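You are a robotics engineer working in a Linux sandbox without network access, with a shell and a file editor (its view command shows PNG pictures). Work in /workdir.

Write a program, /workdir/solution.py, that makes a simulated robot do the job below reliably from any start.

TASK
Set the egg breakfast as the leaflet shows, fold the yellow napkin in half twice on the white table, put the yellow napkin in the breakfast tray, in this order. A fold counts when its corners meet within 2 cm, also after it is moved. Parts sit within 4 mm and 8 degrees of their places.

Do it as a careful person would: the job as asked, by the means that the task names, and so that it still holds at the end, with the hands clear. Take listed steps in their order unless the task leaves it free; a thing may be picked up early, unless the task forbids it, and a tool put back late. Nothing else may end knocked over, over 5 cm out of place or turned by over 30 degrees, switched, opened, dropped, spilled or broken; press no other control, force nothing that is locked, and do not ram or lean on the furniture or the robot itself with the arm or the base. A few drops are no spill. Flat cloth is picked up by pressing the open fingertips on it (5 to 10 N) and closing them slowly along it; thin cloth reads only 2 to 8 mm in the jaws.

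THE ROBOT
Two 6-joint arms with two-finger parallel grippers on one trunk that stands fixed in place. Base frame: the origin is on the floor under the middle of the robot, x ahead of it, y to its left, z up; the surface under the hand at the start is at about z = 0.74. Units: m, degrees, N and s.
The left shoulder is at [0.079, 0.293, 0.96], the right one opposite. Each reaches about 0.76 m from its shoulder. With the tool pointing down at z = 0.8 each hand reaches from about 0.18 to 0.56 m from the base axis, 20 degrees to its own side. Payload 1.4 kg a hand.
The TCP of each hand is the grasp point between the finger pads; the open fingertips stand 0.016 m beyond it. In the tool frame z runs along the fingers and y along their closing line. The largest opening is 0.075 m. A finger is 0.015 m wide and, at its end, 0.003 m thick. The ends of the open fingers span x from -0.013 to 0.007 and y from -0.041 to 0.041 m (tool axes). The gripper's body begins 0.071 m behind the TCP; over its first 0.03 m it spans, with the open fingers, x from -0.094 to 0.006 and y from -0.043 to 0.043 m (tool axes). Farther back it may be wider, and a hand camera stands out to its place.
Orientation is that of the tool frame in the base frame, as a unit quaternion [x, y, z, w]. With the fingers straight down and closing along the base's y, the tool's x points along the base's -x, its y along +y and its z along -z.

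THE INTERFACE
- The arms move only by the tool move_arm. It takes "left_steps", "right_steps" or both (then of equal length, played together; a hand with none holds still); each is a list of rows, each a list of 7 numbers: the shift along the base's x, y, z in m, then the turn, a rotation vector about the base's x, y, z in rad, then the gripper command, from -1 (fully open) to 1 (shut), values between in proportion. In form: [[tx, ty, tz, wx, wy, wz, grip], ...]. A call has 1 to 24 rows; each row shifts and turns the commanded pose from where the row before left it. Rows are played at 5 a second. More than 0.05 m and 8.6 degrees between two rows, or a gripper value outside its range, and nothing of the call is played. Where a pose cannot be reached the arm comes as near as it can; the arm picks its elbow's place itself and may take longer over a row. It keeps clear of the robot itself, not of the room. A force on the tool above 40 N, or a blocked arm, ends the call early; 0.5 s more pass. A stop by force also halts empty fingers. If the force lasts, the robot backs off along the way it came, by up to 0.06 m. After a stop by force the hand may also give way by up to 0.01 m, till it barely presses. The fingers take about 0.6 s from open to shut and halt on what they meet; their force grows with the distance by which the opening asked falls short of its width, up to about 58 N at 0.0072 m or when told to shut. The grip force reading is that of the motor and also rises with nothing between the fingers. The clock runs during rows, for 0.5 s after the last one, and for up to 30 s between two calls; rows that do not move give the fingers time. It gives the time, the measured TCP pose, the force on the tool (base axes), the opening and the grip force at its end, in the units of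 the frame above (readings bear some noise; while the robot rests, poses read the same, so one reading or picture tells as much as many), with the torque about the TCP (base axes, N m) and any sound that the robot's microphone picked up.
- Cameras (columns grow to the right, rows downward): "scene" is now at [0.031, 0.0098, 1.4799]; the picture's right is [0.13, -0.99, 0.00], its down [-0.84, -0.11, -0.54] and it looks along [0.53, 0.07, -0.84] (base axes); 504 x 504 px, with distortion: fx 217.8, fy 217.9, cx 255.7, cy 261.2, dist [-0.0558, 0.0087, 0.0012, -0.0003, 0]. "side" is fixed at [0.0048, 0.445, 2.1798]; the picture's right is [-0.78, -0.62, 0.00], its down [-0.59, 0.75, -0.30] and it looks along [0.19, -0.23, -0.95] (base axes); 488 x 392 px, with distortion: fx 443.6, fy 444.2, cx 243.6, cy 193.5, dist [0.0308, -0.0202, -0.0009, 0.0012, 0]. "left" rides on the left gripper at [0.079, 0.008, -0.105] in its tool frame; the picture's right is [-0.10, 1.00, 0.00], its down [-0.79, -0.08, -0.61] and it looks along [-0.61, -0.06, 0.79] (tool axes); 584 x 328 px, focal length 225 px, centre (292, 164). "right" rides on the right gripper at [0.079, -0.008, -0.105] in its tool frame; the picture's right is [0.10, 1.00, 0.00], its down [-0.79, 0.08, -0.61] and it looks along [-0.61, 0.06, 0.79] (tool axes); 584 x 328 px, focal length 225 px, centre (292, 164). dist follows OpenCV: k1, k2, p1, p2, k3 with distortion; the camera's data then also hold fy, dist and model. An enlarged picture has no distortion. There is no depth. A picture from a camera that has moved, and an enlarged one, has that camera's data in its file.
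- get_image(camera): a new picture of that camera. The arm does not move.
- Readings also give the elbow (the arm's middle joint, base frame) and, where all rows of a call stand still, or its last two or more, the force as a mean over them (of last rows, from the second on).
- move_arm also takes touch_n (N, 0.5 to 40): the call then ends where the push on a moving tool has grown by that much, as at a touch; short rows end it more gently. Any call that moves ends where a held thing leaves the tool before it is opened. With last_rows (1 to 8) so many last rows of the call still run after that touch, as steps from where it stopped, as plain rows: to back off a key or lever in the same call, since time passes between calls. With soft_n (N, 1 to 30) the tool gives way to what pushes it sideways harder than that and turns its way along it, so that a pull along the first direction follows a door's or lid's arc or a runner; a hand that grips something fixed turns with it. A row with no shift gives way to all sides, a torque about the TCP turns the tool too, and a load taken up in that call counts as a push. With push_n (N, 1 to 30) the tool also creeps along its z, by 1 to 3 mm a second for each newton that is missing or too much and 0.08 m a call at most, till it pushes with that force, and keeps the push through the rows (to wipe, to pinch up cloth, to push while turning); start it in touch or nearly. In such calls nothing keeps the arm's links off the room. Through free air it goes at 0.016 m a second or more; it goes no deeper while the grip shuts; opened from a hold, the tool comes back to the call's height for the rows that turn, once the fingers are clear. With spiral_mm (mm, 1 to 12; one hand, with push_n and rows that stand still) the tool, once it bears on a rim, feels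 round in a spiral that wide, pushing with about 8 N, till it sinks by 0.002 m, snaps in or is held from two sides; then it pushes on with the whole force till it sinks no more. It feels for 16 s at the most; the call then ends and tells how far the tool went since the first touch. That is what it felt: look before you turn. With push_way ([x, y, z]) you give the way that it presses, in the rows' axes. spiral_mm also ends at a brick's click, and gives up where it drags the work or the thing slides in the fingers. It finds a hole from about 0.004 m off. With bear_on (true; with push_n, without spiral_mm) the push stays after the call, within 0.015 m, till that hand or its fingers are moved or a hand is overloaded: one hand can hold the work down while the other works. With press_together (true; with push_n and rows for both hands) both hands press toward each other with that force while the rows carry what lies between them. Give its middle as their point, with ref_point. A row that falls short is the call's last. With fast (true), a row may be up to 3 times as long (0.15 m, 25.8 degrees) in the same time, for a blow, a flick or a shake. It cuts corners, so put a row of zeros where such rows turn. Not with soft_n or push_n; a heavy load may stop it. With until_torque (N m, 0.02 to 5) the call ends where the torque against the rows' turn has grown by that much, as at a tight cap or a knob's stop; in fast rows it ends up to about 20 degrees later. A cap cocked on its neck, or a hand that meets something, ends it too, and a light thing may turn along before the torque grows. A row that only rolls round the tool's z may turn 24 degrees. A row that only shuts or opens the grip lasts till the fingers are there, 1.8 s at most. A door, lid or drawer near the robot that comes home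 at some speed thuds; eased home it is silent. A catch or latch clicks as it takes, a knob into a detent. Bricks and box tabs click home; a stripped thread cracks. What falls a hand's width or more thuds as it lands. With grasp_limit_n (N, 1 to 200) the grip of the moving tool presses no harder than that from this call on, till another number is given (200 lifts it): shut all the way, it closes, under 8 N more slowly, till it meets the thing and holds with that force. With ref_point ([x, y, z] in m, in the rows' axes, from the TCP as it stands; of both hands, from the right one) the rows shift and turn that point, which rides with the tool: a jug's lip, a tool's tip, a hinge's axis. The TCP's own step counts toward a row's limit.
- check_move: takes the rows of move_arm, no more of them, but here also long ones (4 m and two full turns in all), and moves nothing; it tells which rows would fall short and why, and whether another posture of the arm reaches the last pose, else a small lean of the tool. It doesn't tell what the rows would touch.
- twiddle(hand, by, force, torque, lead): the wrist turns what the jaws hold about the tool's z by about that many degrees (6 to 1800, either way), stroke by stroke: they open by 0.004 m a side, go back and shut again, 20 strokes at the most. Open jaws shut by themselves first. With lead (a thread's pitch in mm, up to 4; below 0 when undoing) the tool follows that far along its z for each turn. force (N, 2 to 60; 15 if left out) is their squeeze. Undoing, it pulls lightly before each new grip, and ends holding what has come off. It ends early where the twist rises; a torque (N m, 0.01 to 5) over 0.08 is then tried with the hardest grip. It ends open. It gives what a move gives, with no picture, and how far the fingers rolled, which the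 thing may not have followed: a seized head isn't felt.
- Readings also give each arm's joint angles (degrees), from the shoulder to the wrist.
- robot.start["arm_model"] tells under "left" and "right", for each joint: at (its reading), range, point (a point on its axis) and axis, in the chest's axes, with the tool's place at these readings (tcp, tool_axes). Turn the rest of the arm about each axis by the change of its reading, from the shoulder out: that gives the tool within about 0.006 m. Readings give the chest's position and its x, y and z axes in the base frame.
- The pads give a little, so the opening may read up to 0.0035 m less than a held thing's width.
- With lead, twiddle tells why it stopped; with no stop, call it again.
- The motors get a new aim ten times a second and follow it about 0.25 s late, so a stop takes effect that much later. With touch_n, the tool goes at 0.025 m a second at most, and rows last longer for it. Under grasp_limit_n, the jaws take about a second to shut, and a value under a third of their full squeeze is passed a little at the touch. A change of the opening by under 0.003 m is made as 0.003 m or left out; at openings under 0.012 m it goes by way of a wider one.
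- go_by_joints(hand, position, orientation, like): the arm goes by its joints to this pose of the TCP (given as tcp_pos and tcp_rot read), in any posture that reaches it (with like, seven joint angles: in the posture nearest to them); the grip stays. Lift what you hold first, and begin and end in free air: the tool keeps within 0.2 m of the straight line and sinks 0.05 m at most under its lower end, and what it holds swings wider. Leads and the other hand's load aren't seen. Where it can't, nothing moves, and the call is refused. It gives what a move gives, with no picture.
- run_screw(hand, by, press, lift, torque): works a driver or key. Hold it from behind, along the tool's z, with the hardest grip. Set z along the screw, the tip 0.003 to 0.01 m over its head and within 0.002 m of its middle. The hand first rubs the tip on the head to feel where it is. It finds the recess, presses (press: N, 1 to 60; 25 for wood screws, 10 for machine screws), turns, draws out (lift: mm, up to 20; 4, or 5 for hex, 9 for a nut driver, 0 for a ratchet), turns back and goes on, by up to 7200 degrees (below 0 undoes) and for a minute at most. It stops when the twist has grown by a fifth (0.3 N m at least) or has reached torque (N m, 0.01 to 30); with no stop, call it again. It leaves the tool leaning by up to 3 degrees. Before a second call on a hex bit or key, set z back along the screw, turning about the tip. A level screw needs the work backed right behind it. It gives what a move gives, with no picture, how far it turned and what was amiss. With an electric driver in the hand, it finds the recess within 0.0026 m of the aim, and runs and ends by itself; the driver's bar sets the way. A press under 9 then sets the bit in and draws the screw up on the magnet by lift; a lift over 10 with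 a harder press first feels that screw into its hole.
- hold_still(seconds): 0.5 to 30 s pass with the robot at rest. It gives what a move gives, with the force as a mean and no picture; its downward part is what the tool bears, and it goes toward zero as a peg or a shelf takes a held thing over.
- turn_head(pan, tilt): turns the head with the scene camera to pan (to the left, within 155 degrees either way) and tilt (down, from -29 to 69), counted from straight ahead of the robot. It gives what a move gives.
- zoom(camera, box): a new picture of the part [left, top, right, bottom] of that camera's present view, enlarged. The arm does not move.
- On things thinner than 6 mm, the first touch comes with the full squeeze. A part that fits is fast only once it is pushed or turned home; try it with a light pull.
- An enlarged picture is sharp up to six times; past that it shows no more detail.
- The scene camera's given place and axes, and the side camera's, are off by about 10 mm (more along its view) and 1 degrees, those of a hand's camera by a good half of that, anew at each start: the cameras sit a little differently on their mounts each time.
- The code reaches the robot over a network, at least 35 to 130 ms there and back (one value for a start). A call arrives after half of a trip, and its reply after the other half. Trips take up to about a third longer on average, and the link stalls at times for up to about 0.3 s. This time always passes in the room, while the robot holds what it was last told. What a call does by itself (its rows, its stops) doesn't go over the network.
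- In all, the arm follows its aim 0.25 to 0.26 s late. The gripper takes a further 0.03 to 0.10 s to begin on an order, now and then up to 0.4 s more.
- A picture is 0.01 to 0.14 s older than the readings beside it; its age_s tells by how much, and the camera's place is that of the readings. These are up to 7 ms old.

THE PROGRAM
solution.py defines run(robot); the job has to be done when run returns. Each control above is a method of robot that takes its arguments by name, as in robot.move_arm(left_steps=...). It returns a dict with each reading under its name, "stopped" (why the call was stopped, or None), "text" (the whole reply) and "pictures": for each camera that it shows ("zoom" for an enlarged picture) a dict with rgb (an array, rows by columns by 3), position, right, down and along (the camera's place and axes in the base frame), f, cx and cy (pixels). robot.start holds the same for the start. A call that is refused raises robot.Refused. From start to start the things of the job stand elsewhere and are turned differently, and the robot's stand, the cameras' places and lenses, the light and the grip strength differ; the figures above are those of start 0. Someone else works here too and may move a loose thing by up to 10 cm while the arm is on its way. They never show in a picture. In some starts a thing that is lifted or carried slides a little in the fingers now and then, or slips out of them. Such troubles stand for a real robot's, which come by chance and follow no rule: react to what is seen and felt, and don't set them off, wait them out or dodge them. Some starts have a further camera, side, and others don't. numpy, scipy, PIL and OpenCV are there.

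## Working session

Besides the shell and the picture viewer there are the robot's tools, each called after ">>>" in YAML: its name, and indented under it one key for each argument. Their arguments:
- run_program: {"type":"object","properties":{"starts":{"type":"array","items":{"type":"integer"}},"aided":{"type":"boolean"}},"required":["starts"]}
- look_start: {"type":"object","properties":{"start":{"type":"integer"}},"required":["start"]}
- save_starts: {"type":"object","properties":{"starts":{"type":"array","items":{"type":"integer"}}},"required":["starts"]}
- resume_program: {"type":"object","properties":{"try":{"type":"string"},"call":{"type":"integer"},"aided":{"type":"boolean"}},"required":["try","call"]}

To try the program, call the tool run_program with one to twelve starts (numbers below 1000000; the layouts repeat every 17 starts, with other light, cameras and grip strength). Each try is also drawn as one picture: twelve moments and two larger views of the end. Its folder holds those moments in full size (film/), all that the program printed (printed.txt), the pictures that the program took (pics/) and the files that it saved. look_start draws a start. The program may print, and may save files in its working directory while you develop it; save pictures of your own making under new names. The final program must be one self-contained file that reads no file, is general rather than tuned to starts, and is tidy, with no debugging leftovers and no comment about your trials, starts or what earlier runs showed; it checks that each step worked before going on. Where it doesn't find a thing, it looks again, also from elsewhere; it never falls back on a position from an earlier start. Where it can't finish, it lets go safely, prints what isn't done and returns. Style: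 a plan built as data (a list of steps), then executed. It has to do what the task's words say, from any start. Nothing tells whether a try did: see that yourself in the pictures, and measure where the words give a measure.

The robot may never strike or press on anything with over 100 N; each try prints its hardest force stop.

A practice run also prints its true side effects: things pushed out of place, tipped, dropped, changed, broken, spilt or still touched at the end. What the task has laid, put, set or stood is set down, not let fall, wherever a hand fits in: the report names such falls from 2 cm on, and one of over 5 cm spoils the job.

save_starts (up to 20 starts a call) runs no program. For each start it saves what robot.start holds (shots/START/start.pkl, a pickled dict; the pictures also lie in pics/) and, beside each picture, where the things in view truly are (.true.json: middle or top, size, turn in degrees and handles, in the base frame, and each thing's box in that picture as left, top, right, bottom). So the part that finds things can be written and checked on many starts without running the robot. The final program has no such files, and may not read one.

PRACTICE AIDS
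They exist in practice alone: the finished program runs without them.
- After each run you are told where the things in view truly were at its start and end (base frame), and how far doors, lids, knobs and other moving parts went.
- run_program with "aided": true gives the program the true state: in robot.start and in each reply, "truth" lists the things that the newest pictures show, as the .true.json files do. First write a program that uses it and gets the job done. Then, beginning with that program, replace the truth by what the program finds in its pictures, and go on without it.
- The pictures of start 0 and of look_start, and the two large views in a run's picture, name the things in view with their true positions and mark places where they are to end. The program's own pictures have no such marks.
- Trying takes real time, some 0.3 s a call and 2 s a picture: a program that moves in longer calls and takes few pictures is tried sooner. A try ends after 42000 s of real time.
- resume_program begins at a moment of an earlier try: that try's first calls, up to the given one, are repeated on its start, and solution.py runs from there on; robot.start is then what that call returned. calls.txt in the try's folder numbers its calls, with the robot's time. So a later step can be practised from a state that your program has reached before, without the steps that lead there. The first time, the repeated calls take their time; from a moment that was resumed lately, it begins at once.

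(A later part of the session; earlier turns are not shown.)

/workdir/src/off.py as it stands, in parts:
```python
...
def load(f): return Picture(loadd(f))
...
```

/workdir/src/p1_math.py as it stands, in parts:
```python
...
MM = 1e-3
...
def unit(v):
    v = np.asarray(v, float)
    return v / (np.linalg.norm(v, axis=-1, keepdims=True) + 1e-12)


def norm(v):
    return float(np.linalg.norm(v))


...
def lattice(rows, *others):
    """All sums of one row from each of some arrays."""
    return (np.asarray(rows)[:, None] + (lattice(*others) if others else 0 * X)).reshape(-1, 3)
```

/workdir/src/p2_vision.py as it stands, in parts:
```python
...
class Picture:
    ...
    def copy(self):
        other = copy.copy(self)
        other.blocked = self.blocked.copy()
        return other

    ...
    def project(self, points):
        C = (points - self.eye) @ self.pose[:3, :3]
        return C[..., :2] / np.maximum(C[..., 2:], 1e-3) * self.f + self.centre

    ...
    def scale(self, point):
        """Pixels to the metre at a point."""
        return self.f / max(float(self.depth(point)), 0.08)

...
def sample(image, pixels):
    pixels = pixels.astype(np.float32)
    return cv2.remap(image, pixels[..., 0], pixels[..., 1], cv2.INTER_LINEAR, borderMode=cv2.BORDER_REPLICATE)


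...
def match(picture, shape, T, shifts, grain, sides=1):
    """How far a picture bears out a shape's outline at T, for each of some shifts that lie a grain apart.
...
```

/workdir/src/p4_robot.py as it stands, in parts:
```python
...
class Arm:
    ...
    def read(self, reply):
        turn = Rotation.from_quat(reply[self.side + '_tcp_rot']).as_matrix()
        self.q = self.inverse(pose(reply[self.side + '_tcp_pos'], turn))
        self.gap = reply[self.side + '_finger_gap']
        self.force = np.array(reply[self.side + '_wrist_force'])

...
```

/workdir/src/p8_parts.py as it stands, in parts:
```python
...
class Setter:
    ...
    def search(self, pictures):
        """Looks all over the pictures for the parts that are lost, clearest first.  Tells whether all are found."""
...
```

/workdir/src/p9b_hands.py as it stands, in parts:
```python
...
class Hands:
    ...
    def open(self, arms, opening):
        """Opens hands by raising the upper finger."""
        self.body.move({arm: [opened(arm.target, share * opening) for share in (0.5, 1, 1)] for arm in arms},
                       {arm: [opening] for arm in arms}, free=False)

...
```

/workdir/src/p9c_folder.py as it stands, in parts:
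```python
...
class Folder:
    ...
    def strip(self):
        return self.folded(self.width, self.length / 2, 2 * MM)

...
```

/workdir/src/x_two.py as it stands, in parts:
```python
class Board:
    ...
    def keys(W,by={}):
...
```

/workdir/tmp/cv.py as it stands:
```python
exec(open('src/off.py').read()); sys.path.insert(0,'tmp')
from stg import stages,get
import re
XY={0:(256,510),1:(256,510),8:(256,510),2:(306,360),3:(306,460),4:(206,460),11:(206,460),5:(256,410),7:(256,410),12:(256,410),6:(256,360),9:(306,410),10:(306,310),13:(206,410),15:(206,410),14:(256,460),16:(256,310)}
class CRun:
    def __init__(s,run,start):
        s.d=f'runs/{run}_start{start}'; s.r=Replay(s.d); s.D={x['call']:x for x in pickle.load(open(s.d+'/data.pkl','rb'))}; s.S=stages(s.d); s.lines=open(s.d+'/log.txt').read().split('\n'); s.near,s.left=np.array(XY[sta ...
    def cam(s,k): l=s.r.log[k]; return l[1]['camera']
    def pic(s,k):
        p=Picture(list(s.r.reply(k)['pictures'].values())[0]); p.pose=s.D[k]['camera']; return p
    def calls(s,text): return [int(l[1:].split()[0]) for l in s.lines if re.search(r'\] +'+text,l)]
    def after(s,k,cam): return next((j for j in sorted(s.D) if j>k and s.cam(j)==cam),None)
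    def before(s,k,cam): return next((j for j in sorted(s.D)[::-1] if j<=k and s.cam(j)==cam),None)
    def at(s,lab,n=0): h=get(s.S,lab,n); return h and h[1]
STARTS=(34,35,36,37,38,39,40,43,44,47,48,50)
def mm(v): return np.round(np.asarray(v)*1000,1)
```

View /workdir/tmp/m.png

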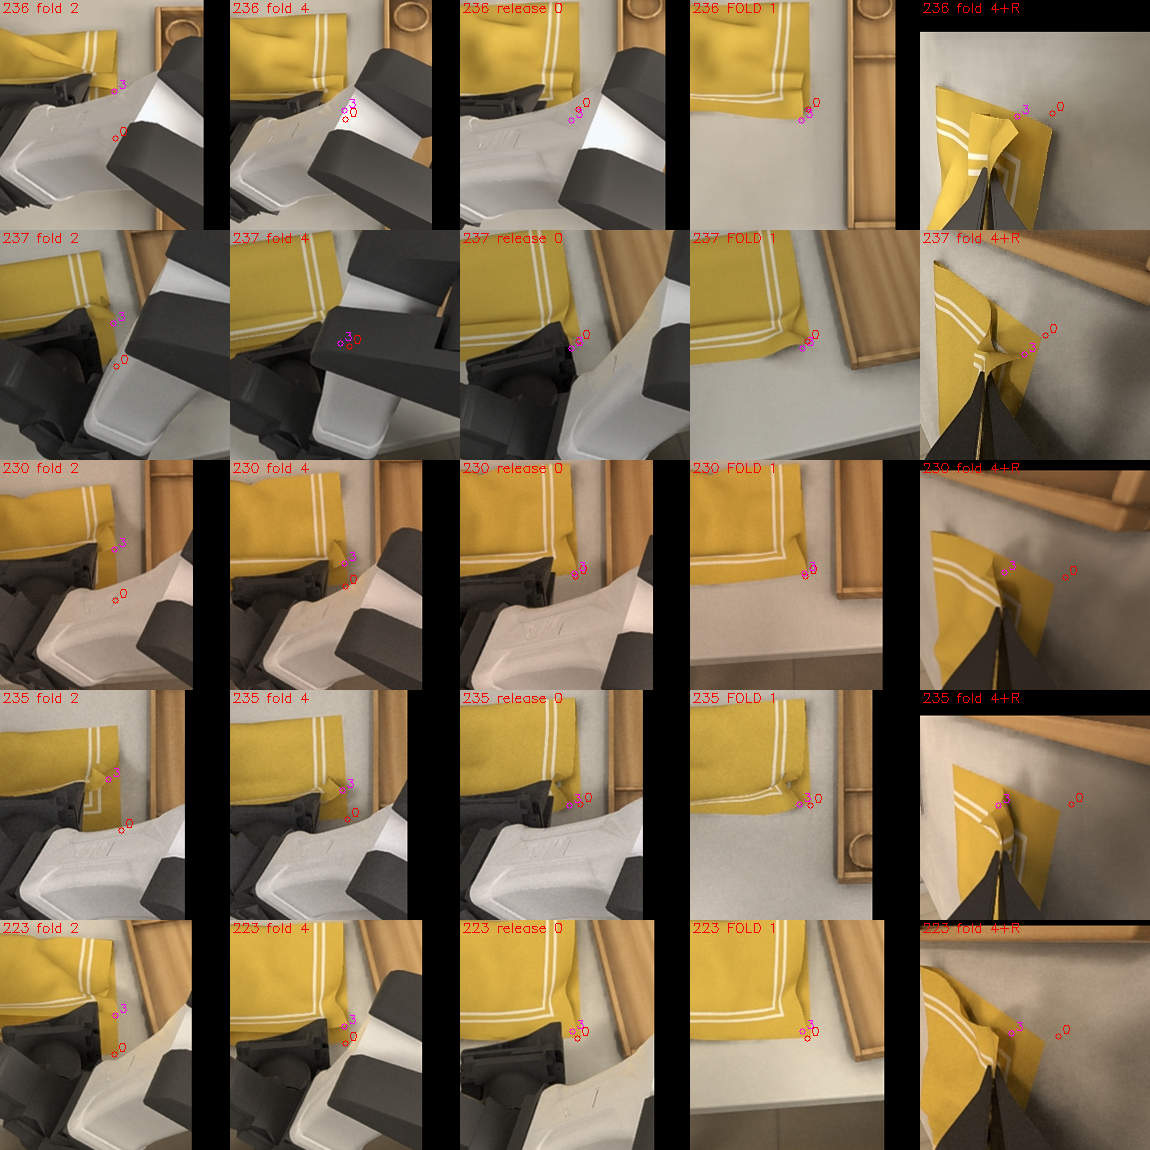

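```bash
cd /workdir; cat > tmp/k10.py <<'EOF'
import sys,re,json,glob,numpy as np
f=lambda v:','.join('%d'%round(x) for x in np.ravel(v))
for run in sys.argv[1:]:
  for d in sorted(glob.glob(f'runs/{run}_start*')):
    L=open(d+'/log.txt').read().split('\n'); s=d.split('start')[1]
    a=next((i for i,l in enumerate(L) if 'FOLD 1' in l),None); b=next((i for i,l in enumerate(L) if 'untidy' in l),None)
    if not b: continue
    L=L[a:b+1]; J=lambda l:np.array(json.loads(re.search(r'\[\[.*?\]\]',l).group())); H=lambda l:np.array(json.loads(re.search(r'L(\[.*?\])g',l).group(1)))
    j=[l for l in L if 'jutting' in l][-1]; jx,jo=map(int,re.search(r'jutting (\d+) over (\d+)',j).groups()); T=J(j)
    g=[l for l in L if 'gripped' in l][-1]; fa=[l for l in L if re.search(r'fold again \d+ \[\[',l)]; land=fa[-2]; K=J(land); U=J(L[-1])
    si=[l for l in L[:L.index(land)] if 'sight left' in l][-1]; err=np.array(json.loads(re.search(r'err (\[.*?\])',si).group(1)))
    K2=J(fa[-3]); lo=np.minimum(K2[0],K2[3])[:2]; 
    print(s,'jut-true',jx-T[1:3,0].min(),jo-T[1:3,1].max(),'| hold',H(g)[0]-jx,'| sight err',f(err),'e1',f(K2[3]-K2[0]),'| L-lowoutline',f(H(land)[:2]-lo),'| K1-L',f(K[1]-H(land)),'K2-L',f(K[2]-H(land)),'| after: K1',f(U[1]-np.r_[np.minimum(U[0],U[3])[:2],0]),'K2',f(U[2]-np.r_[np.minimum(U[0],U[3])[:2],0]),'lowmv',f(np.minimum(U[0],U[3])[:2]-lo))
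EOF
python3 tmp/k10.py 034 033
```

```text
221 jut-true 5 0 | hold 27 | sight err 1,-1 e1 -9,8,10 | L-lowoutline 42,16 | K1-L -26,-10,8 K2-L -35,-11,7 | after: K1 15,8,18 K2 12,-2,21 lowmv 1,-3
223 jut-true 0 -2 | hold 27 | sight err -1,-4 e1 8,8,5 | L-lowoutline 34,5 | K1-L -27,-5,4 K2-L -20,-4,2 | after: K1 8,-2,0 K2 17,-9,0 lowmv 0,-1
225 jut-true 4 0 | hold 26 | sight err -3,-3 e1 -5,1,9 | L-lowoutline 33,17 | K1-L -25,-11,8 K2-L -32,-6,3 | after: K1 5,2,5 K2 4,2,1 lowmv 2,-2
226 jut-true 5 -3 | hold 27 | sight err 1,-6 e1 4,2,6 | L-lowoutline 33,12 | K1-L -30,-5,10 K2-L -35,0,8 | after: K1 0,2,7 K2 0,-1,5 lowmv 0,1
227 jut-true 4 -1 | hold 27 | sight err -3,-5 e1 -1,-1,1 | L-lowoutline 31,16 | K1-L -29,-8,8 K2-L -33,3,-2 | after: K1 1,6,11 K2 4,13,7 lowmv -10,-7
230 jut-true 2 3 | hold 26 | sight err 0,-6 e1 10,-3,2 | L-lowoutline 30,19 | K1-L -25,-12,9 K2-L -24,-11,8 | after: K1 7,13,20 K2 8,7,3 lowmv 3,-11
231 jut-true 3 -1 | hold 28 | sight err 0,-5 e1 -1,3,9 | L-lowoutline 35,10 | K1-L -28,-1,3 K2-L -26,-2,3 | after: K1 8,3,7 K2 15,-2,10 lowmv 0,-1
232 jut-true 2 2 | hold 27 | sight err 4,5 e1 -5,0,5 | L-lowoutline 39,19 | K1-L -29,-4,6 K2-L -29,-5,9 | after: K1 9,15,26 K2 11,18,21 lowmv 3,-16
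234 jut-true 5 -2 | hold 28 | sight err -1,-4 e1 -7,6,14 | L-lowoutline 39,8 | K1-L -23,-10,7 K2-L -30,-6,3 | after: K1 12,-5,7 K2 15,-8,6 lowmv 0,0
235 jut-true 9 1 | hold 27 | sight err 2,-3 e1 -2,6,10 | L-lowoutline 35,19 | K1-L -28,-16,11 K2-L -35,-15,8 | after: K1 9,-1,8 K2 6,-4,2 lowmv -4,0
236 jut-true 7 0 | hold 25 | sight err 2,-3 e1 -16,6,-3 | L-lowoutline 35,10 | K1-L -32,-4,4 K2-L -36,-2,1 | after: K1 6,10,7 K2 6,5,5 lowmv -5,-3
237 jut-true 2 -2 | hold 26 | sight err -2,-7 e1 -14,3,11 | L-lowoutline 42,7 | K1-L -6,-3,4 K2-L -26,2,3 | after: K1 35,11,15 K2 19,15,24 lowmv 2,-13
204 jut-true 9 -3 | hold 28 | sight err 2,-6 e1 2,-27,9 | L-lowoutline 40,3 | K1-L -36,-1,6 K2-L -34,-5,8 | after: K1 1,-3,16 K2 6,-7,13 lowmv 0,-6
205 jut-true 2 -2 | hold 29 | sight err 2,-1 e1 -3,16,5 | L-lowoutline 37,12 | K1-L -26,-9,8 K2-L -22,-11,10 | after: K1 17,-6,5 K2 22,-12,2 lowmv -4,0
206 jut-true 7 -4 | hold 28 | sight err 3,-8 e1 17,-1,1 | L-lowoutline 37,2 | K1-L -28,0,5 K2-L -23,2,1 | after: K1 7,-3,17 K2 12,-2,15 lowmv -1,1
207 jut-true 3 -2 | hold 28 | sight err -1,-3 e1 -1,2,0 | L-lowoutline 37,6 | K1-L -29,-3,2 K2-L -31,-3,0 | after: K1 15,-4,8 K2 12,-5,0 lowmv -1,0
208 jut-true 4 1 | hold 27 | sight err -6,-2 e1 -15,7,10 | L-lowoutline 42,19 | K1-L -26,-13,9 K2-L -32,-10,6 | after: K1 17,4,13 K2 12,6,15 lowmv 2,-8
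209 jut-true 12 -2 | hold 27 | sight err -3,-6 e1 -8,-1,1 | L-lowoutline 31,6 | K1-L -26,-3,7 K2-L -39,-7,-3 | after: K1 4,1,14 K2 -6,0,5 lowmv 0,-3
210 jut-true -1 -2 | hold 29 | sight err -3,-6 e1 2,6,1 | L-lowoutline 32,10 | K1-L -25,-6,9 K2-L -18,-3,5 | after: K1 0,-3,20 K2 12,-1,19 lowmv 1,0
213 jut-true 6 3 | hold 28 | sight err 4,0 e1 3,8,2 | L-lowoutline 37,18 | K1-L -32,-13,7 K2-L -35,-8,2 | after: K1 -2,8,13 K2 1,9,9 lowmv 4,-10
214 jut-true 7 2 | hold 30 | sight err 1,-3 e1 -19,12,0 | L-lowoutline 38,16 | K1-L -34,-5,5 K2-L -32,-3,3 | after: K1 4,11,7 K2 8,8,3 lowmv -3,0
217 jut-true 8 -4 | hold 26 | sight err 0,-5 e1 -1,5,3 | L-lowoutline 34,7 | K1-L -27,-5,6 K2-L -40,-6,5 | after: K1 10,0,15 K2 -5,2,16 lowmv -4,-1
218 jut-true 9 1 | hold 31 | sight err 1,-3 e1 2,3,2 | L-lowoutline 38,15 | K1-L -29,-12,10 K2-L -29,-18,-7 | after: K1 5,2,22 K2 3,1,6 lowmv -1,-1
220 jut-true 7 -2 | hold 29 | sight err 0,-5 e1 -1,1,0 | L-lowoutline 35,4 | K1-L -26,-7,5 K2-L -37,-2,2 | after: K1 6,-4,11 K2 -3,0,7 lowmv -1,-2
```

```bash
cd /workdir; cat > tmp/k11.py <<'EOF'
import sys,re,json,glob,numpy as np,itertools
from scipy.optimize import minimize
A=[];N=[]
for run in sys.argv[2:]:
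  for d in sorted(glob.glob(f'runs/{run}_start*')):
    l=next((l for l in open(d+'/log.txt') if re.search(r'\] +'+sys.argv[1]+r' \[\[',l)),None)
    if l: A.append(json.loads(re.search(r'\[\[.*?\]\]',l).group())); N.append(d[-3:])
A=np.array(A,float); A-=A[:,:1]
def sp(K): return np.linalg.norm(K[:,:,None]-K[:,None],axis=3).max((1,2))
def mod(x,z=1): K=A.copy(); K[:,1:3,:2]+=x[:2]; K[:,3,:2]+=x[2:4]; K[:,2,:2]+=x[4:6]; K[:,:,2]*=z; return K
print('mean',A.mean(0).round(1).tolist(),'sd',A.std(0).round(1).tolist())
print('now ',np.sort(sp(A)).round().astype(int).tolist())
r=minimize(lambda x:(np.minimum(sp(mod(x)),28)**3).mean(),np.zeros(6),method='Powell'); print(r.x.round(1))
s=sp(mod(r.x)); print('best',np.sort(s).round().astype(int).tolist(),[n for n,v in zip(N,s) if v>19]); print('flat',np.sort(sp(mod(r.x,0))).round().astype(int).tolist())
EOF
python3 tmp/k11.py smoothed 033 034; python3 tmp/k11.py untidy 033 034
```

```text
mean [[0.0, 0.0, 0.0], [2.3, 0.8, 5.2], [2.9, -1.1, 3.4], [-3.6, 1.7, 1.0]] sd [[0.0, 0.0, 0.0], [8.2, 9.2, 4.2], [9.4, 10.2, 3.9], [8.7, 8.4, 1.8]]
now  [6, 6, 7, 10, 12, 14, 14, 14, 15, 16, 16, 16, 17, 18, 18, 20, 20, 20, 23, 25, 27, 34, 37, 40]
[ 0.2 -2.   4.6 -1.2 -2.5  0.7]
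best [4, 9, 10, 11, 12, 12, 13, 13, 13, 14, 15, 15, 16, 17, 18, 19, 20, 20, 20, 21, 23, 30, 33, 41] ['204', '205', '206', '214', '230', '232', '236', '237']
flat [4, 8, 9, 11, 12, 12, 12, 13, 13, 13, 14, 14, 14, 15, 17, 18, 18, 19, 19, 20, 21, 28, 33, 41]
mean [[0.0, 0.0, 0.0], [3.0, 1.0, 12.1], [2.7, -0.4, 8.9], [-3.4, 1.9, 2.0]] sd [[0.0, 0.0, 0.0], [8.3, 8.7, 6.2], [9.4, 9.9, 7.1], [8.9, 8.2, 2.9]]
now  [7, 7, 12, 13, 15, 15, 15, 17, 18, 18, 18, 19, 20, 21, 21, 22, 23, 23, 23, 25, 31, 37, 39, 39]
[ 1.  -2.   4.6 -1.3 -2.3  1.6]
best [5, 10, 10, 12, 13, 14, 14, 16, 17, 17, 17, 18, 18, 19, 20, 21, 21, 22, 23, 24, 30, 33, 36, 39] ['204', '205', '206', '210', '214', '217', '218', '221', '230', '232', '237']
flat [4, 5, 8, 10, 11, 12, 12, 12, 13, 13, 14, 14, 15, 15, 15, 18, 18, 18, 19, 20, 21, 33, 33, 37]
```

```bash
cd /workdir; cat > tmp/tr.py <<'EOF'
import sys,pickle,re,numpy as np
for s in sys.argv[2:]:
    d=f'runs/{sys.argv[1]}_start{s}'; log=pickle.load(open(d+'/log.pkl','rb')); lines=[l for l in open(d+'/log.txt') if re.match(r'\[\d+',l)]; prev=None; pk=0
    for k,l in enumerate(log):
        r=l[2]
        if r.get('stopped'): print(s,k,'STOP',r['stopped'],[x[:70] for x in lines if int(x[1:].split()[0])<=k][-1])
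        if not r.get('pictures'): continue
        t=r.get('truth'); t=t if not isinstance(t,dict) else [x for v in t.values() for x in v]
        tr=[x for x in t or [] if x.get('name')=='breakfast tray' and 'middle' in x]
        if tr:
            p=np.array(tr[0]['middle'])
            if prev is not None and np.linalg.norm(p-prev)>.0015: print(s,pk,k,np.round((p-prev)*1000),[x[:60].strip() for x in lines if int(x[1:].split()[0])>=pk][:2])
            prev=p; pk=k
EOF
python3 tmp/tr.py 034 225 232 235; tail -8 runs/034_start235/log.txt | cut -c1-200
```

```text
235 252 STOP stopped in row 6 (left hand): the force on the tool passed its limit at 40 N (the readings are from after the stop); the commanded pose is now the measured one [252 t=412 r=2787] ENDED the left arm cannot reach there

[242 t=396 r=2676]     put in tray 2 [[469, -13, 29], [462, 1, 39], [464, -12, 32], [469, -3, 34]] [[-7, 14, 10], [-5, 1, 3], [0, 10, 5]] max 19 L[486, -19, 31]g2.2
[246 t=400 r=2719]     put in tray 3 [[462, -11, 9], [459, 3, 12], [460, -7, 14], [461, 2, 10]] [[-3, 14, 3], [-2, 4, 5], [-1, 13, 1]] max 15 L[458, 7, 104]g18.0
[249 t=408 r=2751] sight left HIDDEN moved [0, 0] err [-4, 4]
[250 t=408 r=2752]     untidy [[462, -11, 9], [459, 3, 12], [460, -7, 14], [461, 2, 10]] [[-3, 14, 3], [-2, 4, 5], [-1, 13, 1]] max 15 L[440, 14, 56]g0.0
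[251 t=410 r=2764] !! move_arm left hand out of reach, approached as far as the arm can: row 6 (row 6: the arm can't take that pose from this posture; short by 0.004 m and 0.0 degrees)
[251 t=410 r=2764]   off smooth left [19, -22, 24]
[252 t=412 r=2787] !! move_arm stopped in row 6 (left hand): the force on the tool passed its limit at 40 N (the readings are from after the stop); the commanded pose is now the measured one
[252 t=412 r=2787] ENDED the left arm cannot reach there
```

```bash
cd /workdir; cat src/dev.py | head -70; python3 - <<'EOF'
import pickle
log=pickle.load(open('runs/034_start235/log.pkl','rb'))
for k in range(246,252):
    l=log[k]; r=l[2]; print(k,l[0],{n:r[n] for n in r if n.startswith('left') and n[5:] in('tcp_pos','joint angles','elbow','wrist_force')})
print(log[249][2].keys())
EOF
```

```text
# ---- development only
import pickle, time, traceback, base64, zlib
np.set_printoptions(precision=2,suppress=True,linewidth=220,legacy='1.25')
def strip(r):
    return {a:(b if a!='pictures' else {c:{x:y for x,y in d.items() if x!='rgb'} for c,d in b.items()}) for a,b in r.items() if a!='text'}
class Recorder:
    def __init__(s,robot):
        s.robot=robot; s.start=robot.start; s.Refused=robot.Refused; s.log=[('start',{},strip(robot.start))]; s.truth={}; s.lines=[]; s.t=0; s.t0=time.time(); s.note(robot.start)
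    def note(s,r):
        s.t=r.get('t',s.t)
        if 'truth' in r:
            s.seen=r['truth']
            for n in {t['name'] for t in r['truth']}: s.truth[n]=[t for t in r['truth'] if t['name']==n]
    def __getattr__(s,name):
        def call(**k):
            r=getattr(s.robot,name)(**k); s.log.append((name,k,dict(strip(r),text=r.get('text','')[:3000]))); s.note(r)
            odd=[l for l in r.get('text','').split('\n') if l.strip() and not l.startswith(('t:','left_','right_','chest','head','truth','picture','zoom','scene','stops so far')) and 'joints allow' not in l]
            if odd and name not in ('zoom','get_image'): s.say('!!',name,' | '.join(odd)[:160])
            return r
        return call
    def say(s,*a): s.lines.append(f'[{len(s.log)-1} t={s.t:.0f} r={time.time()-s.t0:.0f}] '+' '.join(map(str,a)))
def recorded(fn):
    def run(robot):
        rec=Recorder(robot)
        try: fn(rec)
        except Trouble as e: rec.say("ENDED",e); print("ended:",e)
        except Exception: rec.say(traceback.format_exc()); print(traceback.format_exc()[-300:])
        finally: pickle.dump(rec.log,open('log.pkl','wb')); pickle.dump(rec.__dict__.get('data'),open('data.pkl','wb')); open('log.txt','w').write('\n'.join(rec.lines)+'\n')
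    return run
def mm(v): return np.round(np.asarray(v)*1000,1)
def true_pose(t): return pose([t['centre'][0],t['centre'][1],TABLE],rot(t['yaw']*DEG*Z))
SIG={0: [0.46, -0.02], 1: [0.444, -0.028], 2: [0.522, -0.155], 3: [0.502, -0.083], 4: [0.393, -0.063], 5: [0.479, -0.115], 6: [0.467, -0.162], 7: [0.455, -0.119], 8: [0.491, -0.028], 9: [0.526, -0.123], 10: [0.525, -0.217], 11: [0.406, -0.057], 12: [0.461, -0.113], 13: [0.41, -0.108], 14: [0.477, -0.071], 15: [0.404, -0.137], 16: [0.495, -0.242]}
def layout(robot):
    c=np.array(robot.truth['breakfast tray'][0]['centre'][:2]); return min(SIG,key=lambda i:norm(c-SIG[i]))
246 zoom {}
247 move_arm {'left_tcp_pos': [0.5213, -0.0739, 0.818], 'left_wrist_force': [0.9, -0.3, 0.2], 'left_joint angles': [36.6, 56.0, 0.0, 64.9, 23.6, 91.4, 41.9], 'left_elbow': [0.252, 0.158, 1.1081]}
248 move_arm {'left_tcp_pos': [0.4294, -0.0025, 0.8076], 'left_wrist_force': [5.7, -3.3, -1.3], 'left_joint angles': [38.7, 53.8, 0.0, 64.6, 51.1, 88.7, 2.1], 'left_elbow': [0.242, 0.1538, 1.116]}
249 get_image {}
250 zoom {}
251 move_arm {'left_tcp_pos': [0.4783, -0.0419, 0.7987], 'left_wrist_force': [-6.4, 5.3, 1.2], 'left_joint angles': [38.7, 76.7, 0.0, 22.1, 68.0, 88.7, 2.1], 'left_elbow': [0.2761, 0.1268, 1.021]}
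dict_keys(['stopped', 'taken', 'truth', 'pictures', 'text'])
```

```bash
cd /workdir; cat src/p4_robot.py
```

```text
# ---------------------------------------------------------------- the robot

OPEN = 75 * MM
TIP = 16 * MM * Z


class Arm:
    """One arm's kinematics and readings, and the aim that its soft joints need to reach a pose."""
    UPPER, FORE, WRIST, HAND = 0.264, np.array([0.245, 0, 0.06]), 0.074, np.array([0.044, 0, 0.1664])
    FLANGE = np.array([[0, 0, 1.0], [0, 1, 0], [-1, 0, 0]])
    LOW, HIGH = np.radians([[-140, -85, 24, -86, -86, -115], [140, 114, 165, 86, 86, 115]])
    FRICTION = np.radians([0.3, 0.85, 0.6, 0.5, 0.35, 0.4])
    STIFFNESS = np.array([80, 80, 80, 10, 10, 10])
    SHELL = MM * np.array([[-44, 0, -125, 38], [86, -8, -114, 17], [60, -8, -110, 8], [35, -8, -105, 8]] +
                          [[x, y, -91, 20] for x in (-12, -44, -76) for y in (-36, 0, 36)])
    FINGER = MM * np.array([[5, 1.5, 14, 2], [-3, 1.5, 14, 2], [4, 3, 3, 3.5], [-12, 3, 4, 3.5], [2, 4, -10, 5],
                            [-12, 4, -10, 5], [-26, 4, -10, 5], [-1, 8, -26, 8], [-22, 8, -26, 8], [-42, 7, -27, 7],
                            [-5, 12, -48, 12], [-32, 12, -48, 12], [-62, 11, -49, 11], [-80, 11, -62, 11]])
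    BACKLASH = np.radians([0.18, 0, 0, 0.05, 0.07, 0.1])

    def __init__(self, side, start):
        self.side, self.sign = side, 1 if side == 'left' else -1
        self.base = np.array(start['chest position']) + [0.06, 0.3 * self.sign, 0]
        self.errors = np.zeros(15)
        self.read(start)
        self.aim, self.goal, self.way, self.opening = self.forward(self.q), self.q, np.zeros(6), OPEN
        self.load = None
        self.lag = np.c_[np.zeros(6), self.FRICTION]
        self.doubt = np.array([np.diag([f, f / 4]) ** 2 for f in self.FRICTION])
        self.mount = inv(self.aim) @ Picture.placed(start['pictures'][side])

    def read(self, reply):
        turn = Rotation.from_quat(reply[self.side + '_tcp_rot']).as_matrix()
        self.q = self.inverse(pose(reply[self.side + '_tcp_pos'], turn))
        self.gap = reply[self.side + '_finger_gap']
        self.force = np.array(reply[self.side + '_wrist_force'])

    def links(self, q):
        """The places of the elbow, of the wrist's two joints and of its motor, and the tool's pose."""
        plane = rot(q[0] * Z)
        elbow = self.base + plane @ (0.02 * X + self.UPPER * rot(q[1] * Y) @ Z)
        knuckle = elbow + plane @ rot((q[1] + q[2] - np.pi / 2) * Y) @ self.FORE
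        hand = plane @ rot((q[1] + q[2] + q[3] - np.pi / 2) * Y)
        wrist = knuckle + self.WRIST * hand[:, 0]
        R = hand @ rot(q[4] * Z) @ rot(q[5] * X) @ self.FLANGE
        return elbow, knuckle, wrist, wrist + 0.065 * hand[:, 2], pose(wrist + R @ self.HAND, R)

    def forward(self, q):
        return self.links(q)[-1]

    def spheres(self, T, opening):
        """Centres and radii of spheres that make up the arm with its tool at T, the fingers last."""
        elbow, knuckle, wrist, motor, _ = self.links(self.inverse(T))
        shares = np.linspace(0, 1, 7)[:, None]
        crook = elbow + 0.3 * rot(0.5 * unit(np.cross(knuckle - elbow, elbow - self.base))) @ (knuckle - elbow)
        links = np.vstack([self.base + shares * (elbow - self.base), crook + shares * (knuckle - crook), wrist, motor])
        radii = np.array([60, 45, 40, 40, 40, 48, 55, 52, 46, 40, 40, 40, 42, 44, 42, 44]) * MM
        hand = np.vstack([self.SHELL * [1, -self.sign, 1, 1]] +
                         [(self.FINGER + [0, opening / 2, 0, 0]) * [1, side, 1, 1] for side in (-1, 1)])
        return np.vstack([links, apply(T, hand[:, :3])]), np.r_[radii, hand[:, 3]]

    def guard(self, T):
        """How far the arm stays from the room that the robot keeps free round its deck, mast and shoulder."""
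        centres, radii = self.spheres(self.forward(self.joints(T)), OPEN)
        radii[[13, 17]] += 10 * MM
        radii[-2 * len(self.FINGER):] += 12 * MM
        centres, radii = centres[9:], radii[9:]
        deck = outside(centres, [-1, -0.427, 0.788], [0.16, 0.427, 0.848])
        mast = np.hypot(centres[:, 0] + 0.038, centres[:, 1]) - 0.02
        shoulder = np.linalg.norm(np.maximum(centres - self.base, [-1, -1, 0]), axis=1) - 0.056
        return float((np.min([deck, mast, shoulder], axis=0) - radii).min())

    def inverse(self, T):
        """The joint angles for a pose; beyond the arm's reach the elbow is under its limit."""
        wrist = apply(T, -self.HAND) - self.base
        swing = heading(wrist)
        M = rot(-swing * Z) @ T[:3, :3] @ self.FLANGE.T
        pitch = np.arctan2(-M[2, 0], M[0, 0])
        out = np.hypot(wrist[0], wrist[1]) - 0.02 - self.WRIST * np.cos(pitch)
        up = wrist[2] + self.WRIST * np.sin(pitch)
        fore = norm(self.FORE)
        cosine = (out ** 2 + up ** 2 - self.UPPER ** 2 - fore ** 2) / (2 * self.UPPER * fore)
        bend = np.arccos(max(cosine, -1)) if cosine < 1 else -np.sqrt(2 * cosine - 2)
        shoulder = np.arctan2(out, up) - np.arctan2(fore * np.sin(bend), self.UPPER + fore * np.cos(bend))
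        elbow = bend + np.arctan2(self.FORE[2], self.FORE[0])
        return np.array([swing, shoulder, elbow, wrap(pitch + np.pi / 2 - shoulder - elbow),
                         np.arcsin(np.clip(M[1, 0], -1, 1)), np.arctan2(-M[1, 2], M[1, 1])])

    def slip(self, q, errors):
        """How far the links stand from the motors' angles: by a fixed offset and by their weight."""
        upper, fore, hand = np.sin(q[1]), np.sin(q[1] + q[2] - 0.24), np.sin(q[1] + q[2] + q[3])
        return errors[:6] + np.r_[0, errors[6:9] * [upper + 0.6 * fore, fore + 0.4 * hand, hand], 0, 0]

    def true(self, q, errors):
        """Where the tool truly is at these motor angles, given the errors of the joints and the base."""
        return nudge(errors[9:], self.base) @ self.forward(q + self.slip(q, errors) - self.way * self.BACKLASH)

    @property
    def pose(self):
        return self.true(self.q, self.errors)

    @property
    def target(self):
        """The true pose that the tool was last sent to."""
        return self.true(self.goal, self.errors)

    def joints(self, T):
        """The motor angles that bring the tool truly to a pose."""
        q = self.inverse(inv(nudge(self.errors[9:], self.base)) @ T)
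        return q - self.slip(q - self.errors[:6], self.errors) + self.way * self.BACKLASH

    def margin(self, T):
        """How far the joints stay from their limits at a pose; below zero it is out of reach."""
        q = self.joints(T)
        return float(np.minimum(q - self.LOW, self.HIGH - q).min())

    def slack(self, T):
        """How much farther out than a pose the arm could reach."""
        q = self.joints(T)
        fore, offset = norm(self.FORE), np.arctan2(self.FORE[2], self.FORE[0])
        most, now = (np.sqrt(self.UPPER ** 2 + fore ** 2 + 2 * self.UPPER * fore * np.cos(elbow - offset))
                     for elbow in (self.LOW[2], q[2]))
        return most - now

    def line(self, T, speed=0.12, start=None):
        """Poses, one for each row, that ease along the straight line to T."""
        start = self.target if start is None else start
        step = motion(T @ inv(start), start[:3, 3])
        return [blend(start, T, s) for s in eased(max(norm(step[:3]), 0.25 * norm(step[3:])), speed)]

    def sweep(self, T, speed=0.18, rise=0.0, start=None):
        """Poses that ease to T by an even turn of all joints, with the shoulder raised on the way."""
        start = self.target if start is None else start
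        a, b = self.inverse(start), self.inverse(T)
        length = max(norm(T[:3, 3] - start[:3, 3]), np.abs((b - a) * [0.45, 0.4, 0.35, 0.25, 0.25, 0.25]).max())
        return [self.forward(a + s * (b - a) - rise * (1 - (2 * s - 1) ** 4) * np.eye(6)[1])
                for s in eased(length + 0.6 * rise, speed)]

    def aim_at(self, T, push):
        """The pose to command: each joint is aimed past its goal by as much as it trails."""
        step = self.joints(T) - self.goal
        self.way = np.where(np.abs(step) > 0.04 * DEG, np.sign(step), self.way)
        self.goal = np.where(np.abs(step) > 0.04 * DEG, self.joints(T), self.goal)
        return self.forward(self.goal + self.lag[:, 0] + self.way * self.lag[:, 1] + self.give(self.goal, push))

    def give(self, q, push):
        """How far the joints give way when the fingertips exert a push."""
        if not push.any():
            return np.zeros(6)
        tips = np.array([apply(self.forward(q + step), TIP) for step in 1e-5 * np.eye(7, 6)])
        return (tips[:6] - tips[6]) / 1e-5 @ push / self.STIFFNESS

    def learn(self, before):
        """Updates the joints' lags after a free move from the angles `before`."""
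        trailing = self.inverse(self.aim) - self.q
        travel = norm(self.q - before)
        for j, way in enumerate(self.way):
            self.doubt[j] += np.diag([0.3, 0.15]) ** 2 * self.FRICTION[j] ** 2 * (0.05 + min(travel, 1))
            h = np.array([1, way])
            noise = 0.06 * DEG if way else self.FRICTION[j]
            gain = self.doubt[j] @ h / (h @ self.doubt[j] @ h + noise ** 2)
            self.lag[j] += gain * (trailing[j] - h @ self.lag[j])
            self.doubt[j] -= np.outer(gain, h @ self.doubt[j])
        self.lag[:, 1] = np.clip(self.lag[:, 1], 0.3 * self.FRICTION, 2.5 * self.FRICTION)

    def lose_track(self):
        """Guesses the command after the robot has changed it by itself."""
        self.goal = self.q
        self.aim = self.forward(self.q + self.way * self.lag[:, 1])
        self.lag[:, 0] = 0
        self.doubt[:, 0, 0] += (2 * self.FRICTION) ** 2


def eased(length, speed):
    """The shares of a way that are done after each row, with a soft start and end."""
    n = max(1, int(np.ceil(5 * length / speed + min(2.0, length / (3 * MM)) - 1)))
    rates = np.minimum(np.minimum(np.arange(n) + 1, n - np.arange(n)), 2.5)
    return np.cumsum(rates) / rates.sum()


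def grip_command(opening):
    return float(np.clip(1 - 2 * opening / OPEN, -1, 1))


class Body:
    """Both arms and the cameras."""

    def __init__(self, robot):
        self.robot = robot
        self.left, self.right = self.arms = [Arm(side, robot.start) for side in ('left', 'right')]
        self.lenses = dict(robot.start['pictures'])

    def call(self, control, **arguments):
        reply = getattr(self.robot, control)(**arguments)
        for arm in self.arms:
            arm.read(reply)
        return reply

    def play(self, aims, openings=None, **options):
        """Commands the aims, a list of poses for each arm, row by row.  Returns the last reply."""
        rows = {arm: [] for arm in aims}
        for k in range(max(map(len, aims.values()))):
            steps = {}
            for arm, path in aims.items():
                aim = path[min(k, len(path) - 1)]
                steps[arm], arm.aim = motion(aim @ inv(arm.aim), arm.aim[:3, 3]), aim
                if openings and arm in openings:
                    arm.opening = openings[arm][min(k, len(openings[arm]) - 1)]
            parts = 1 + int(max(max(norm(s[:3]) / 0.049, norm(s[3:]) / (8.4 * DEG)) for s in steps.values()))
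            for arm, step in steps.items():
                rows[arm] += [[*(step / parts).tolist(), grip_command(arm.opening)]] * parts
        count = len(next(iter(rows.values())))
        size = int(np.ceil(count / np.ceil(count / 24)))
        for k in range(0, count, size):
            reply = self.call('move_arm', **{arm.side + '_steps': r[k:k + size] for arm, r in rows.items()}, **options)
            short = "robot's body" in reply['text']
            if reply['stopped'] or short:
                break
        if reply['stopped'] or short:
            for arm in aims:
                arm.lose_track()
        if short:
            raise Trouble('an arm came too near the robot itself')
        return reply

    def move(self, paths, openings=None, rest=0, free=True, pushes=(0 * Z,), **options):
        """Takes the tools along true poses, with a push for each row if given.

        Only a move through free air teaches the joints' lags.
        """
        before = {arm: arm.q for arm in paths}
        for arm, path in paths.items():
            if arm.margin(path[-1]) < -1.5 * DEG:
                raise Trouble(f'the {arm.side} arm cannot reach there')
        aims = {arm: [arm.aim_at(T, pushes[min(k, len(pushes) - 1)]) for k, T in enumerate(path + path[-1:] * rest)]
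                for arm, path in paths.items()}
        reply = self.play(aims, openings, **options)
        if reply['stopped'] and free:
            raise Trouble('a move was stopped: ' + str(reply['stopped']))
        for arm in paths:
            if free:
                arm.learn(before[arm])
        return reply

    def settle(self, targets, within=0.6 * MM, tries=4):
        """Corrects the tools until they rest at their targets."""
        for _ in range(tries):
            off = {arm: T for arm, T in targets.items() if norm(arm.pose[:3, 3] - T[:3, 3]) > within}
            if not off:
                break
            for arm in off:
                arm.goal = arm.q
            self.move({arm: [T] for arm, T in off.items()}, rest=1)

    def adjust(self, arm, T, speed=0.05, **options):
        """Takes a tool from where it has come to rest to a pose nearby."""
        arm.goal = arm.q
        return self.move({arm: arm.line(T, speed)}, rest=1, **options)

    def grip(self, arm, opening, rows=1, **options):
        """Changes the opening evenly over so many rows."""
        openings = np.linspace(min(arm.opening, OPEN), opening, rows + 1)[1:]
        return self.play({arm: [arm.aim] * rows}, {arm: openings}, **options)

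    def picture(self, camera, box=None):
        """The camera's whole picture, or an enlarged part of it."""
        if box is None:
            return Picture(self.robot.get_image(camera=camera)['pictures'][camera])
        return Picture(self.robot.zoom(camera=camera, box=[int(round(v)) for v in box])['pictures']['zoom'])

    def turn_head(self, pan, tilt):
        self.call('turn_head', pan=pan, tilt=tilt)
        self.lenses['scene'] = self.robot.get_image(camera='scene')['pictures']['scene']
```

```bash
cd /workdir; sed -i "s/and 'middle' in x\]/and 'centre' in x]/; s/tr\[0\]\['middle'\]/tr[0]['centre']/" tmp/tr.py; python3 tmp/tr.py 034 225 232 | cut -c1-250; python3 tmp/lab.py 034 0.6 4 "fold 0,fold 1,fold 2,FOLD 1,gripped:1,fold again 0+L,fold again 4+L,FOLD 2" 232 && echo ok
```

```text
225 21 37 [ 0. -7.  6.] ['[21 t=48 r=146] survey [350, 358] 7 [[0, -4], [3, -6], [4, -', '[34 t=75 r=278] felt [0. 0. 1.] [0.  0.  0.5]']
225 37 43 [-1.  1. -6.] ['[37 t=79 r=315]     free 0 [[612, 115, 0], [569, 472, 0], [2', '[45 t=92 r=358] survey [358, 359] 7 [[0, -3], [2, -4], [4, -']
232 153 156 [ -6. -29.   0.] ['[155 t=246 r=1783]       keys l[34,-5,4]J15', '[156 t=246 r=1785]     fold again 7 [[433, 56, 0], [441, 63,']
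ok
```

View /workdir/tmp/m.png

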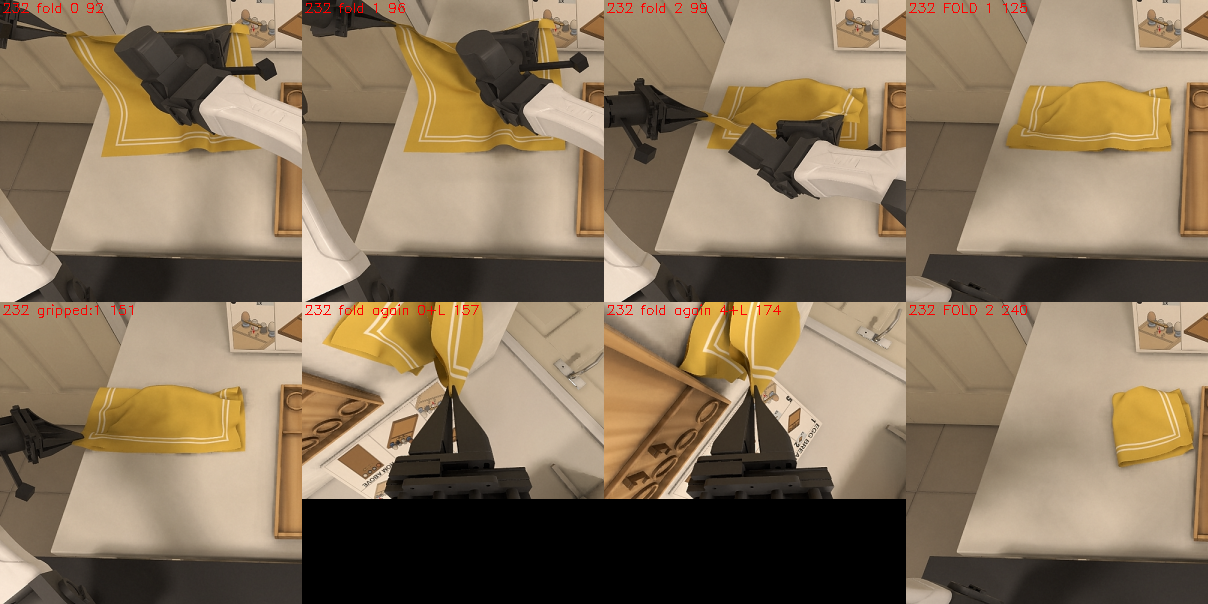

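```bash
cd /workdir; cat src/p2_vision.py | sed -n 1,140p; grep -n "def is_yellow" -B1 -A5 src/*.py | grep "^src/p"; grep -n "def look" -A22 src/p5_belief.py
```

```text
# ---------------------------------------------------------------- pictures and outline fitting

class Picture:
    """An undistorted picture.  Its channels are log brightness, log red/blue and log red/green."""

    def __init__(self, data):
        self.rgb = data['rgb']
        self.size = np.array(self.rgb.shape[1::-1])
        self.pose = self.placed(data)
        self.f, self.centre = data['f'], np.array([data['cx'], data['cy']]) - 0.5
        log = np.log(cv2.GaussianBlur(self.rgb.astype(np.float32), (0, 0), 0.7) + 12)
        self.channels = np.dstack([log.mean(2), log[..., 0] - log[..., 2], log[..., 0] - log[..., 1]])
        self.blocked, self.blurred = np.zeros(self.rgb.shape[:2], np.uint8), {}

    @staticmethod
    def placed(data):
        """The camera's pose as the robot gives it."""
        axes = np.array([data['right'], data['down'], data['along']]).T
        return pose(data['position'], Rotation.from_matrix(axes).as_matrix())

    def copy(self):
        other = copy.copy(self)
        other.blocked = self.blocked.copy()
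        return other

    @property
    def eye(self):
        return self.pose[:3, 3]

    def depth(self, points):
        return (points - self.eye) @ self.pose[:3, 2]

    def project(self, points):
        C = (points - self.eye) @ self.pose[:3, :3]
        return C[..., :2] / np.maximum(C[..., 2:], 1e-3) * self.f + self.centre

    def onto(self, pixels, z):
        """Where the pixels' rays meet the level plane at height z."""
        flat = (np.asarray(pixels, float) - self.centre) / self.f
        rays = flat @ self.pose[:3, :2].T + self.pose[:3, 2]
        return self.eye + rays * ((z - self.eye[2]) / rays[..., 2:])

    def scale(self, point):
        """Pixels to the metre at a point."""
        return self.f / max(float(self.depth(point)), 0.08)

    def slopes(self, blur):
        """The steps of the channels to the right and downwards, at a scale of so many pixels."""
        blur = 0.8 * 1.4 ** round(np.log(max(blur / 0.8, 1)) / np.log(1.4))
        if blur not in self.blurred:
            smooth = cv2.GaussianBlur(self.channels, (0, 0), np.sqrt(blur ** 2 - 0.49))
            self.blurred[blur] = [np.gradient(smooth, axis=axis) * np.float32(blur / 0.8) for axis in (1, 0)]
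        return self.blurred[blur]

    def white(self):
        """The channels of the white table, which is most of what is bright at its height."""
        pixels = self.project(lattice(np.arange(0.3, 0.66, 0.01)[:, None] * X + TABLE * Z,
                                      np.arange(-0.7, 0.3, 0.01)[:, None] * Y))
        values = sample(self.channels, pixels[None, self.shows(pixels)])[0]
        values = values[values[:, 1] <= np.percentile(values[:, 1], 20) + 0.3]
        return np.median(values[values[:, 0] >= np.median(values[:, 0])], axis=0)

    def shows(self, pixels, border=3):
        inside = ((pixels > border) & (pixels < self.size - 1 - border)).all(-1)
        at = np.clip(pixels, 0, self.size - 1).astype(int)
        return inside & (self.blocked[at[..., 1], at[..., 0]] == 0)

    def block(self, points, grow=2):
        """Rules out the part of the picture that a convex body covers."""
        points = points[self.depth(points) > 0.01]
        if len(points) > 2:
            hull = cv2.convexHull(np.clip(self.project(points), -3e4, 3e4).astype(np.int32))
            cv2.fillConvexPoly(self.blocked, hull, 1)
            cv2.polylines(self.blocked, [hull], True, 1, 2 * int(grow) + 1)


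def sample(image, pixels):
    pixels = pixels.astype(np.float32)
    return cv2.remap(image, pixels[..., 0], pixels[..., 1], cv2.INTER_LINEAR, borderMode=cv2.BORDER_REPLICATE)


# Edges run so that the body is on their left as the camera sees it.  An edge detector gets the steps
# of the channels across an edge, from the body outwards, and tells how much each looks like its edge.

def any_edge(step):
    return (step[..., 0] / 0.035) ** 2 + (step[..., 1] / 0.03) ** 2


def lit_edge(step):
    return (np.minimum(step[..., 0], -0.3 * step[..., 0]) / 0.03) ** 2


def dark_edge(step):
    return (np.maximum(step[..., 0], 0) / 0.08) ** 2


def gated(step, colour_change):
    """Edges count as far as the colour changes across them in the expected way."""
    return np.clip(5 * uniform_filter1d(colour_change, 5, axis=-1), 0, 1) ** 2 * any_edge(step)


def wood_edge(step):
    return gated(step, (0.17 * step[..., 1] - step[..., 2]) / 0.11)


def blue_edge(step):
    return gated(step, step[..., 1] / 0.3)


def golden_edge(step):
    return gated(step, -np.minimum(step[..., 0], step[..., 1]) / 0.3)


# A tint is a pixel's channels less those of the white table.

def redness(tint):
    return tint[..., 2] - 0.17 * tint[..., 1]


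def is_blue(tint):
    return tint[..., 1] < -0.2


def is_brown(tint):
    return (tint[..., 1] > 0.35) & (redness(tint) > 0.14)


def is_golden(tint):
    return (tint[..., 1] > 0.25) & (np.abs(redness(tint) - 0.07) < 0.06)


def is_yellow(tint):
    return tint[..., 1] - tint[..., 2] - 2 * np.maximum(redness(tint), 0) > 0.38


def is_wood(tint):
    return (tint[..., 1] > 0.3) & ~is_yellow(tint)


src/p2_vision.py-132-
src/p2_vision.py:133:def is_yellow(tint):
src/p2_vision.py-134-    return tint[..., 1] - tint[..., 2] - 2 * np.maximum(redness(tint), 0) > 0.38
src/p2_vision.py-135-
src/p2_vision.py-136-
src/p2_vision.py-137-def is_wood(tint):
src/p2_vision.py-138-    return (tint[..., 1] > 0.3) & ~is_yellow(tint)
70:    def look(self, arm=None, around=None):
71-        """A picture with its true pose: the whole view, or one enlarged to hold the points `around`."""
72-        name = arm.side if arm else 'scene'
73-        lens, camera = self.body.lenses[name], self.camera(arm, self.x)
74-        picture = self.body.picture(name, None if around is None else frame(lens, apply(inv(camera), around)))
75-        picture.pose = camera
76-        if arm:
77-            for hull in Fingers(arm.gap).hulls():
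78-                picture.block(apply(arm.pose, hull), 3 * picture.f / lens['f'])
79-        return picture
80-
81-    def observe(self, camera, relative, slack, fitted, least):
82-        """Learns from a good fit of a shape whose pose in the camera's frame is relative(x)."""
83-        T = camera @ relative(self.x)
84-        steps = 1e-5 * np.eye(len(self.x))
85-        H = np.array([motion(camera @ relative(self.x + step) @ inv(T), T[:3, 3]) for step in steps]).T / 1e-5
86-        S = H @ self.P @ H.T + slack
87-        fit = fitted(T, S)
88-        if fit.support < least or fit.count < 20 or fit.strain > 60:
89-            return None
90-        self.update(H, S, fit.x, np.linalg.inv(fit.information / 4 + np.linalg.inv(S)))
91-        return fit
92-
```

```bash
cd /workdir; cat tmp/off.py 2>/dev/null | head -5; cat src/off.py | head -20; cat > tmp/st1.py <<'EOF'
exec(open('tmp/cv.py').read())
from scipy.signal import find_peaks
for s in (221,223,225,226,227,230,231,232,234,235,236,237):
    r=CRun('034',s); k=r.calls('survey')[0]; k=r.before(k,'scene'); p=r.pic(k); K=r.D[k]['K']; out=[]
    for i,j in ((2,3),(1,2),(0,1)):
        u=unit(K[j]-K[i]); n=np.cross(Z,u); n*=np.sign(n@(K.mean(0)-K[i])); g=np.arange(-20,70,.25)*MM
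        P=lattice(K[i]+np.linspace(.08,.13,20)[:,None]*u,g[:,None]*n); c=sample(p.channels,p.project(P).reshape(20,-1,2)); y=(c[...,1]-c[...,2]).mean(0)
        lo,hi=np.median(y[:20]),np.median(y[-60:]); y=(y-lo)/(hi-lo); e=g[np.argmax(y>.5)]; pk=find_peaks(-y,prominence=.15)[0]
        out.append(f'{mm(g[pk]-e)} {np.round(y[pk],2)}')
    print(s,*out,round(p.scale(K[2])/1000,2))
EOF
python3 tmp/st1.py
```

```text
# offline helpers
import glob, json, pickle, sys, time
exec(''.join(open(f).read() for f in sorted(glob.glob('/workdir/src/p[0-9]*.py'))))
np.set_printoptions(precision=2,suppress=True,linewidth=220,legacy='1.25')
def loadd(f):
    d=json.load(open(f.replace('.png','.json'))); d['rgb']=cv2.imread(f)[...,::-1].copy(); return d
def load(f): return Picture(loadd(f))
def draw(p,P,col=(255,0,255),k=1,im=None):
    im=cv2.resize(p.rgb,None,fx=k,fy=k,interpolation=cv2.INTER_CUBIC) if im is None else im
    P=P[p.depth(P)>0.01]
    for u in (p.project(P)+.5)*k-.5:
        if 0<=u[0]<im.shape[1]-2 and 0<=u[1]<im.shape[0]-2: x,y=int(u[0]+.5),int(u[1]+.5); im[y:y+2,x:x+2]=col
    return im
def overlay(p,shape,T,col=(255,0,255),k=1,im=None):
    return draw(p,apply(T,np.vstack([e for e,_ in shape.edges(apply(inv(T),p.eye),p.f)])[:,:3]),col,k,im)
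def grid(ims,cols,f='tmp/m.png',scale=1):
    h=max(i.shape[0] for i in ims); w=max(i.shape[1] for i in ims); rows=-(-len(ims)//cols)
    M=np.zeros((rows*h,cols*w,3),np.uint8)
    for k,i in enumerate(ims): M[k//cols*h:k//cols*h+i.shape[0],k%cols*w:k%cols*w+i.shape[1]]=i
    cv2.imwrite(f,cv2.resize(M,None,fx=scale,fy=scale,interpolation=cv2.INTER_AREA)[...,::-1])
221 [-17.5  27.   38.5] [-0.18  0.32  0.34] [26.2 36.8] [0.25 0.25] [33.8] [0.45] 0.77
223 [29.] [0.45] [26.3 36.8] [0.2 0.2] [33.2] [0.39] 0.8
225 [27.3 38.5] [0.35 0.36] [26.5 37. ] [0.19 0.19] [36.] [0.47] 0.85
226 [27.2 38.8] [0.38 0.4 ] [26.  36.5] [0.2 0.2] [34.2] [0.4] 0.84
227 [27.7 38.8] [0.38 0.39] [-7.2 26.2 36.8] [-0.14  0.05  0.05] [33.5] [0.43] 0.86
230 [28.5 39. ] [0.42 0.44] [26.  36.5] [0.22 0.22] [34.2] [0.35] 0.77
231 [28.7] [0.48] [-12.5  26.2  37. ] [-0.05  0.15  0.16] [34.] [0.42] 0.82
232 [27.5 38.8] [0.35 0.36] [26.5 37. ] [0.19 0.18] [26.  36.5] [0.47 0.46] 0.86
234 [27.  38.2] [0.37 0.39] [26.  36.5] [0.2  0.19] [36.3] [0.42] 0.84
235 [28.3 39. ] [0.43 0.44] [25.8 36.2] [0.2 0.2] [34.8] [0.4] 0.82
236 [27.  38.2] [0.3  0.31] [26.  36.8] [0.19 0.19] [36.3] [0.4] 0.87
237 [27.2 38.8] [0.42 0.43] [26.  36.8] [0.18 0.18] [33.8] [0.38] 0.86
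```

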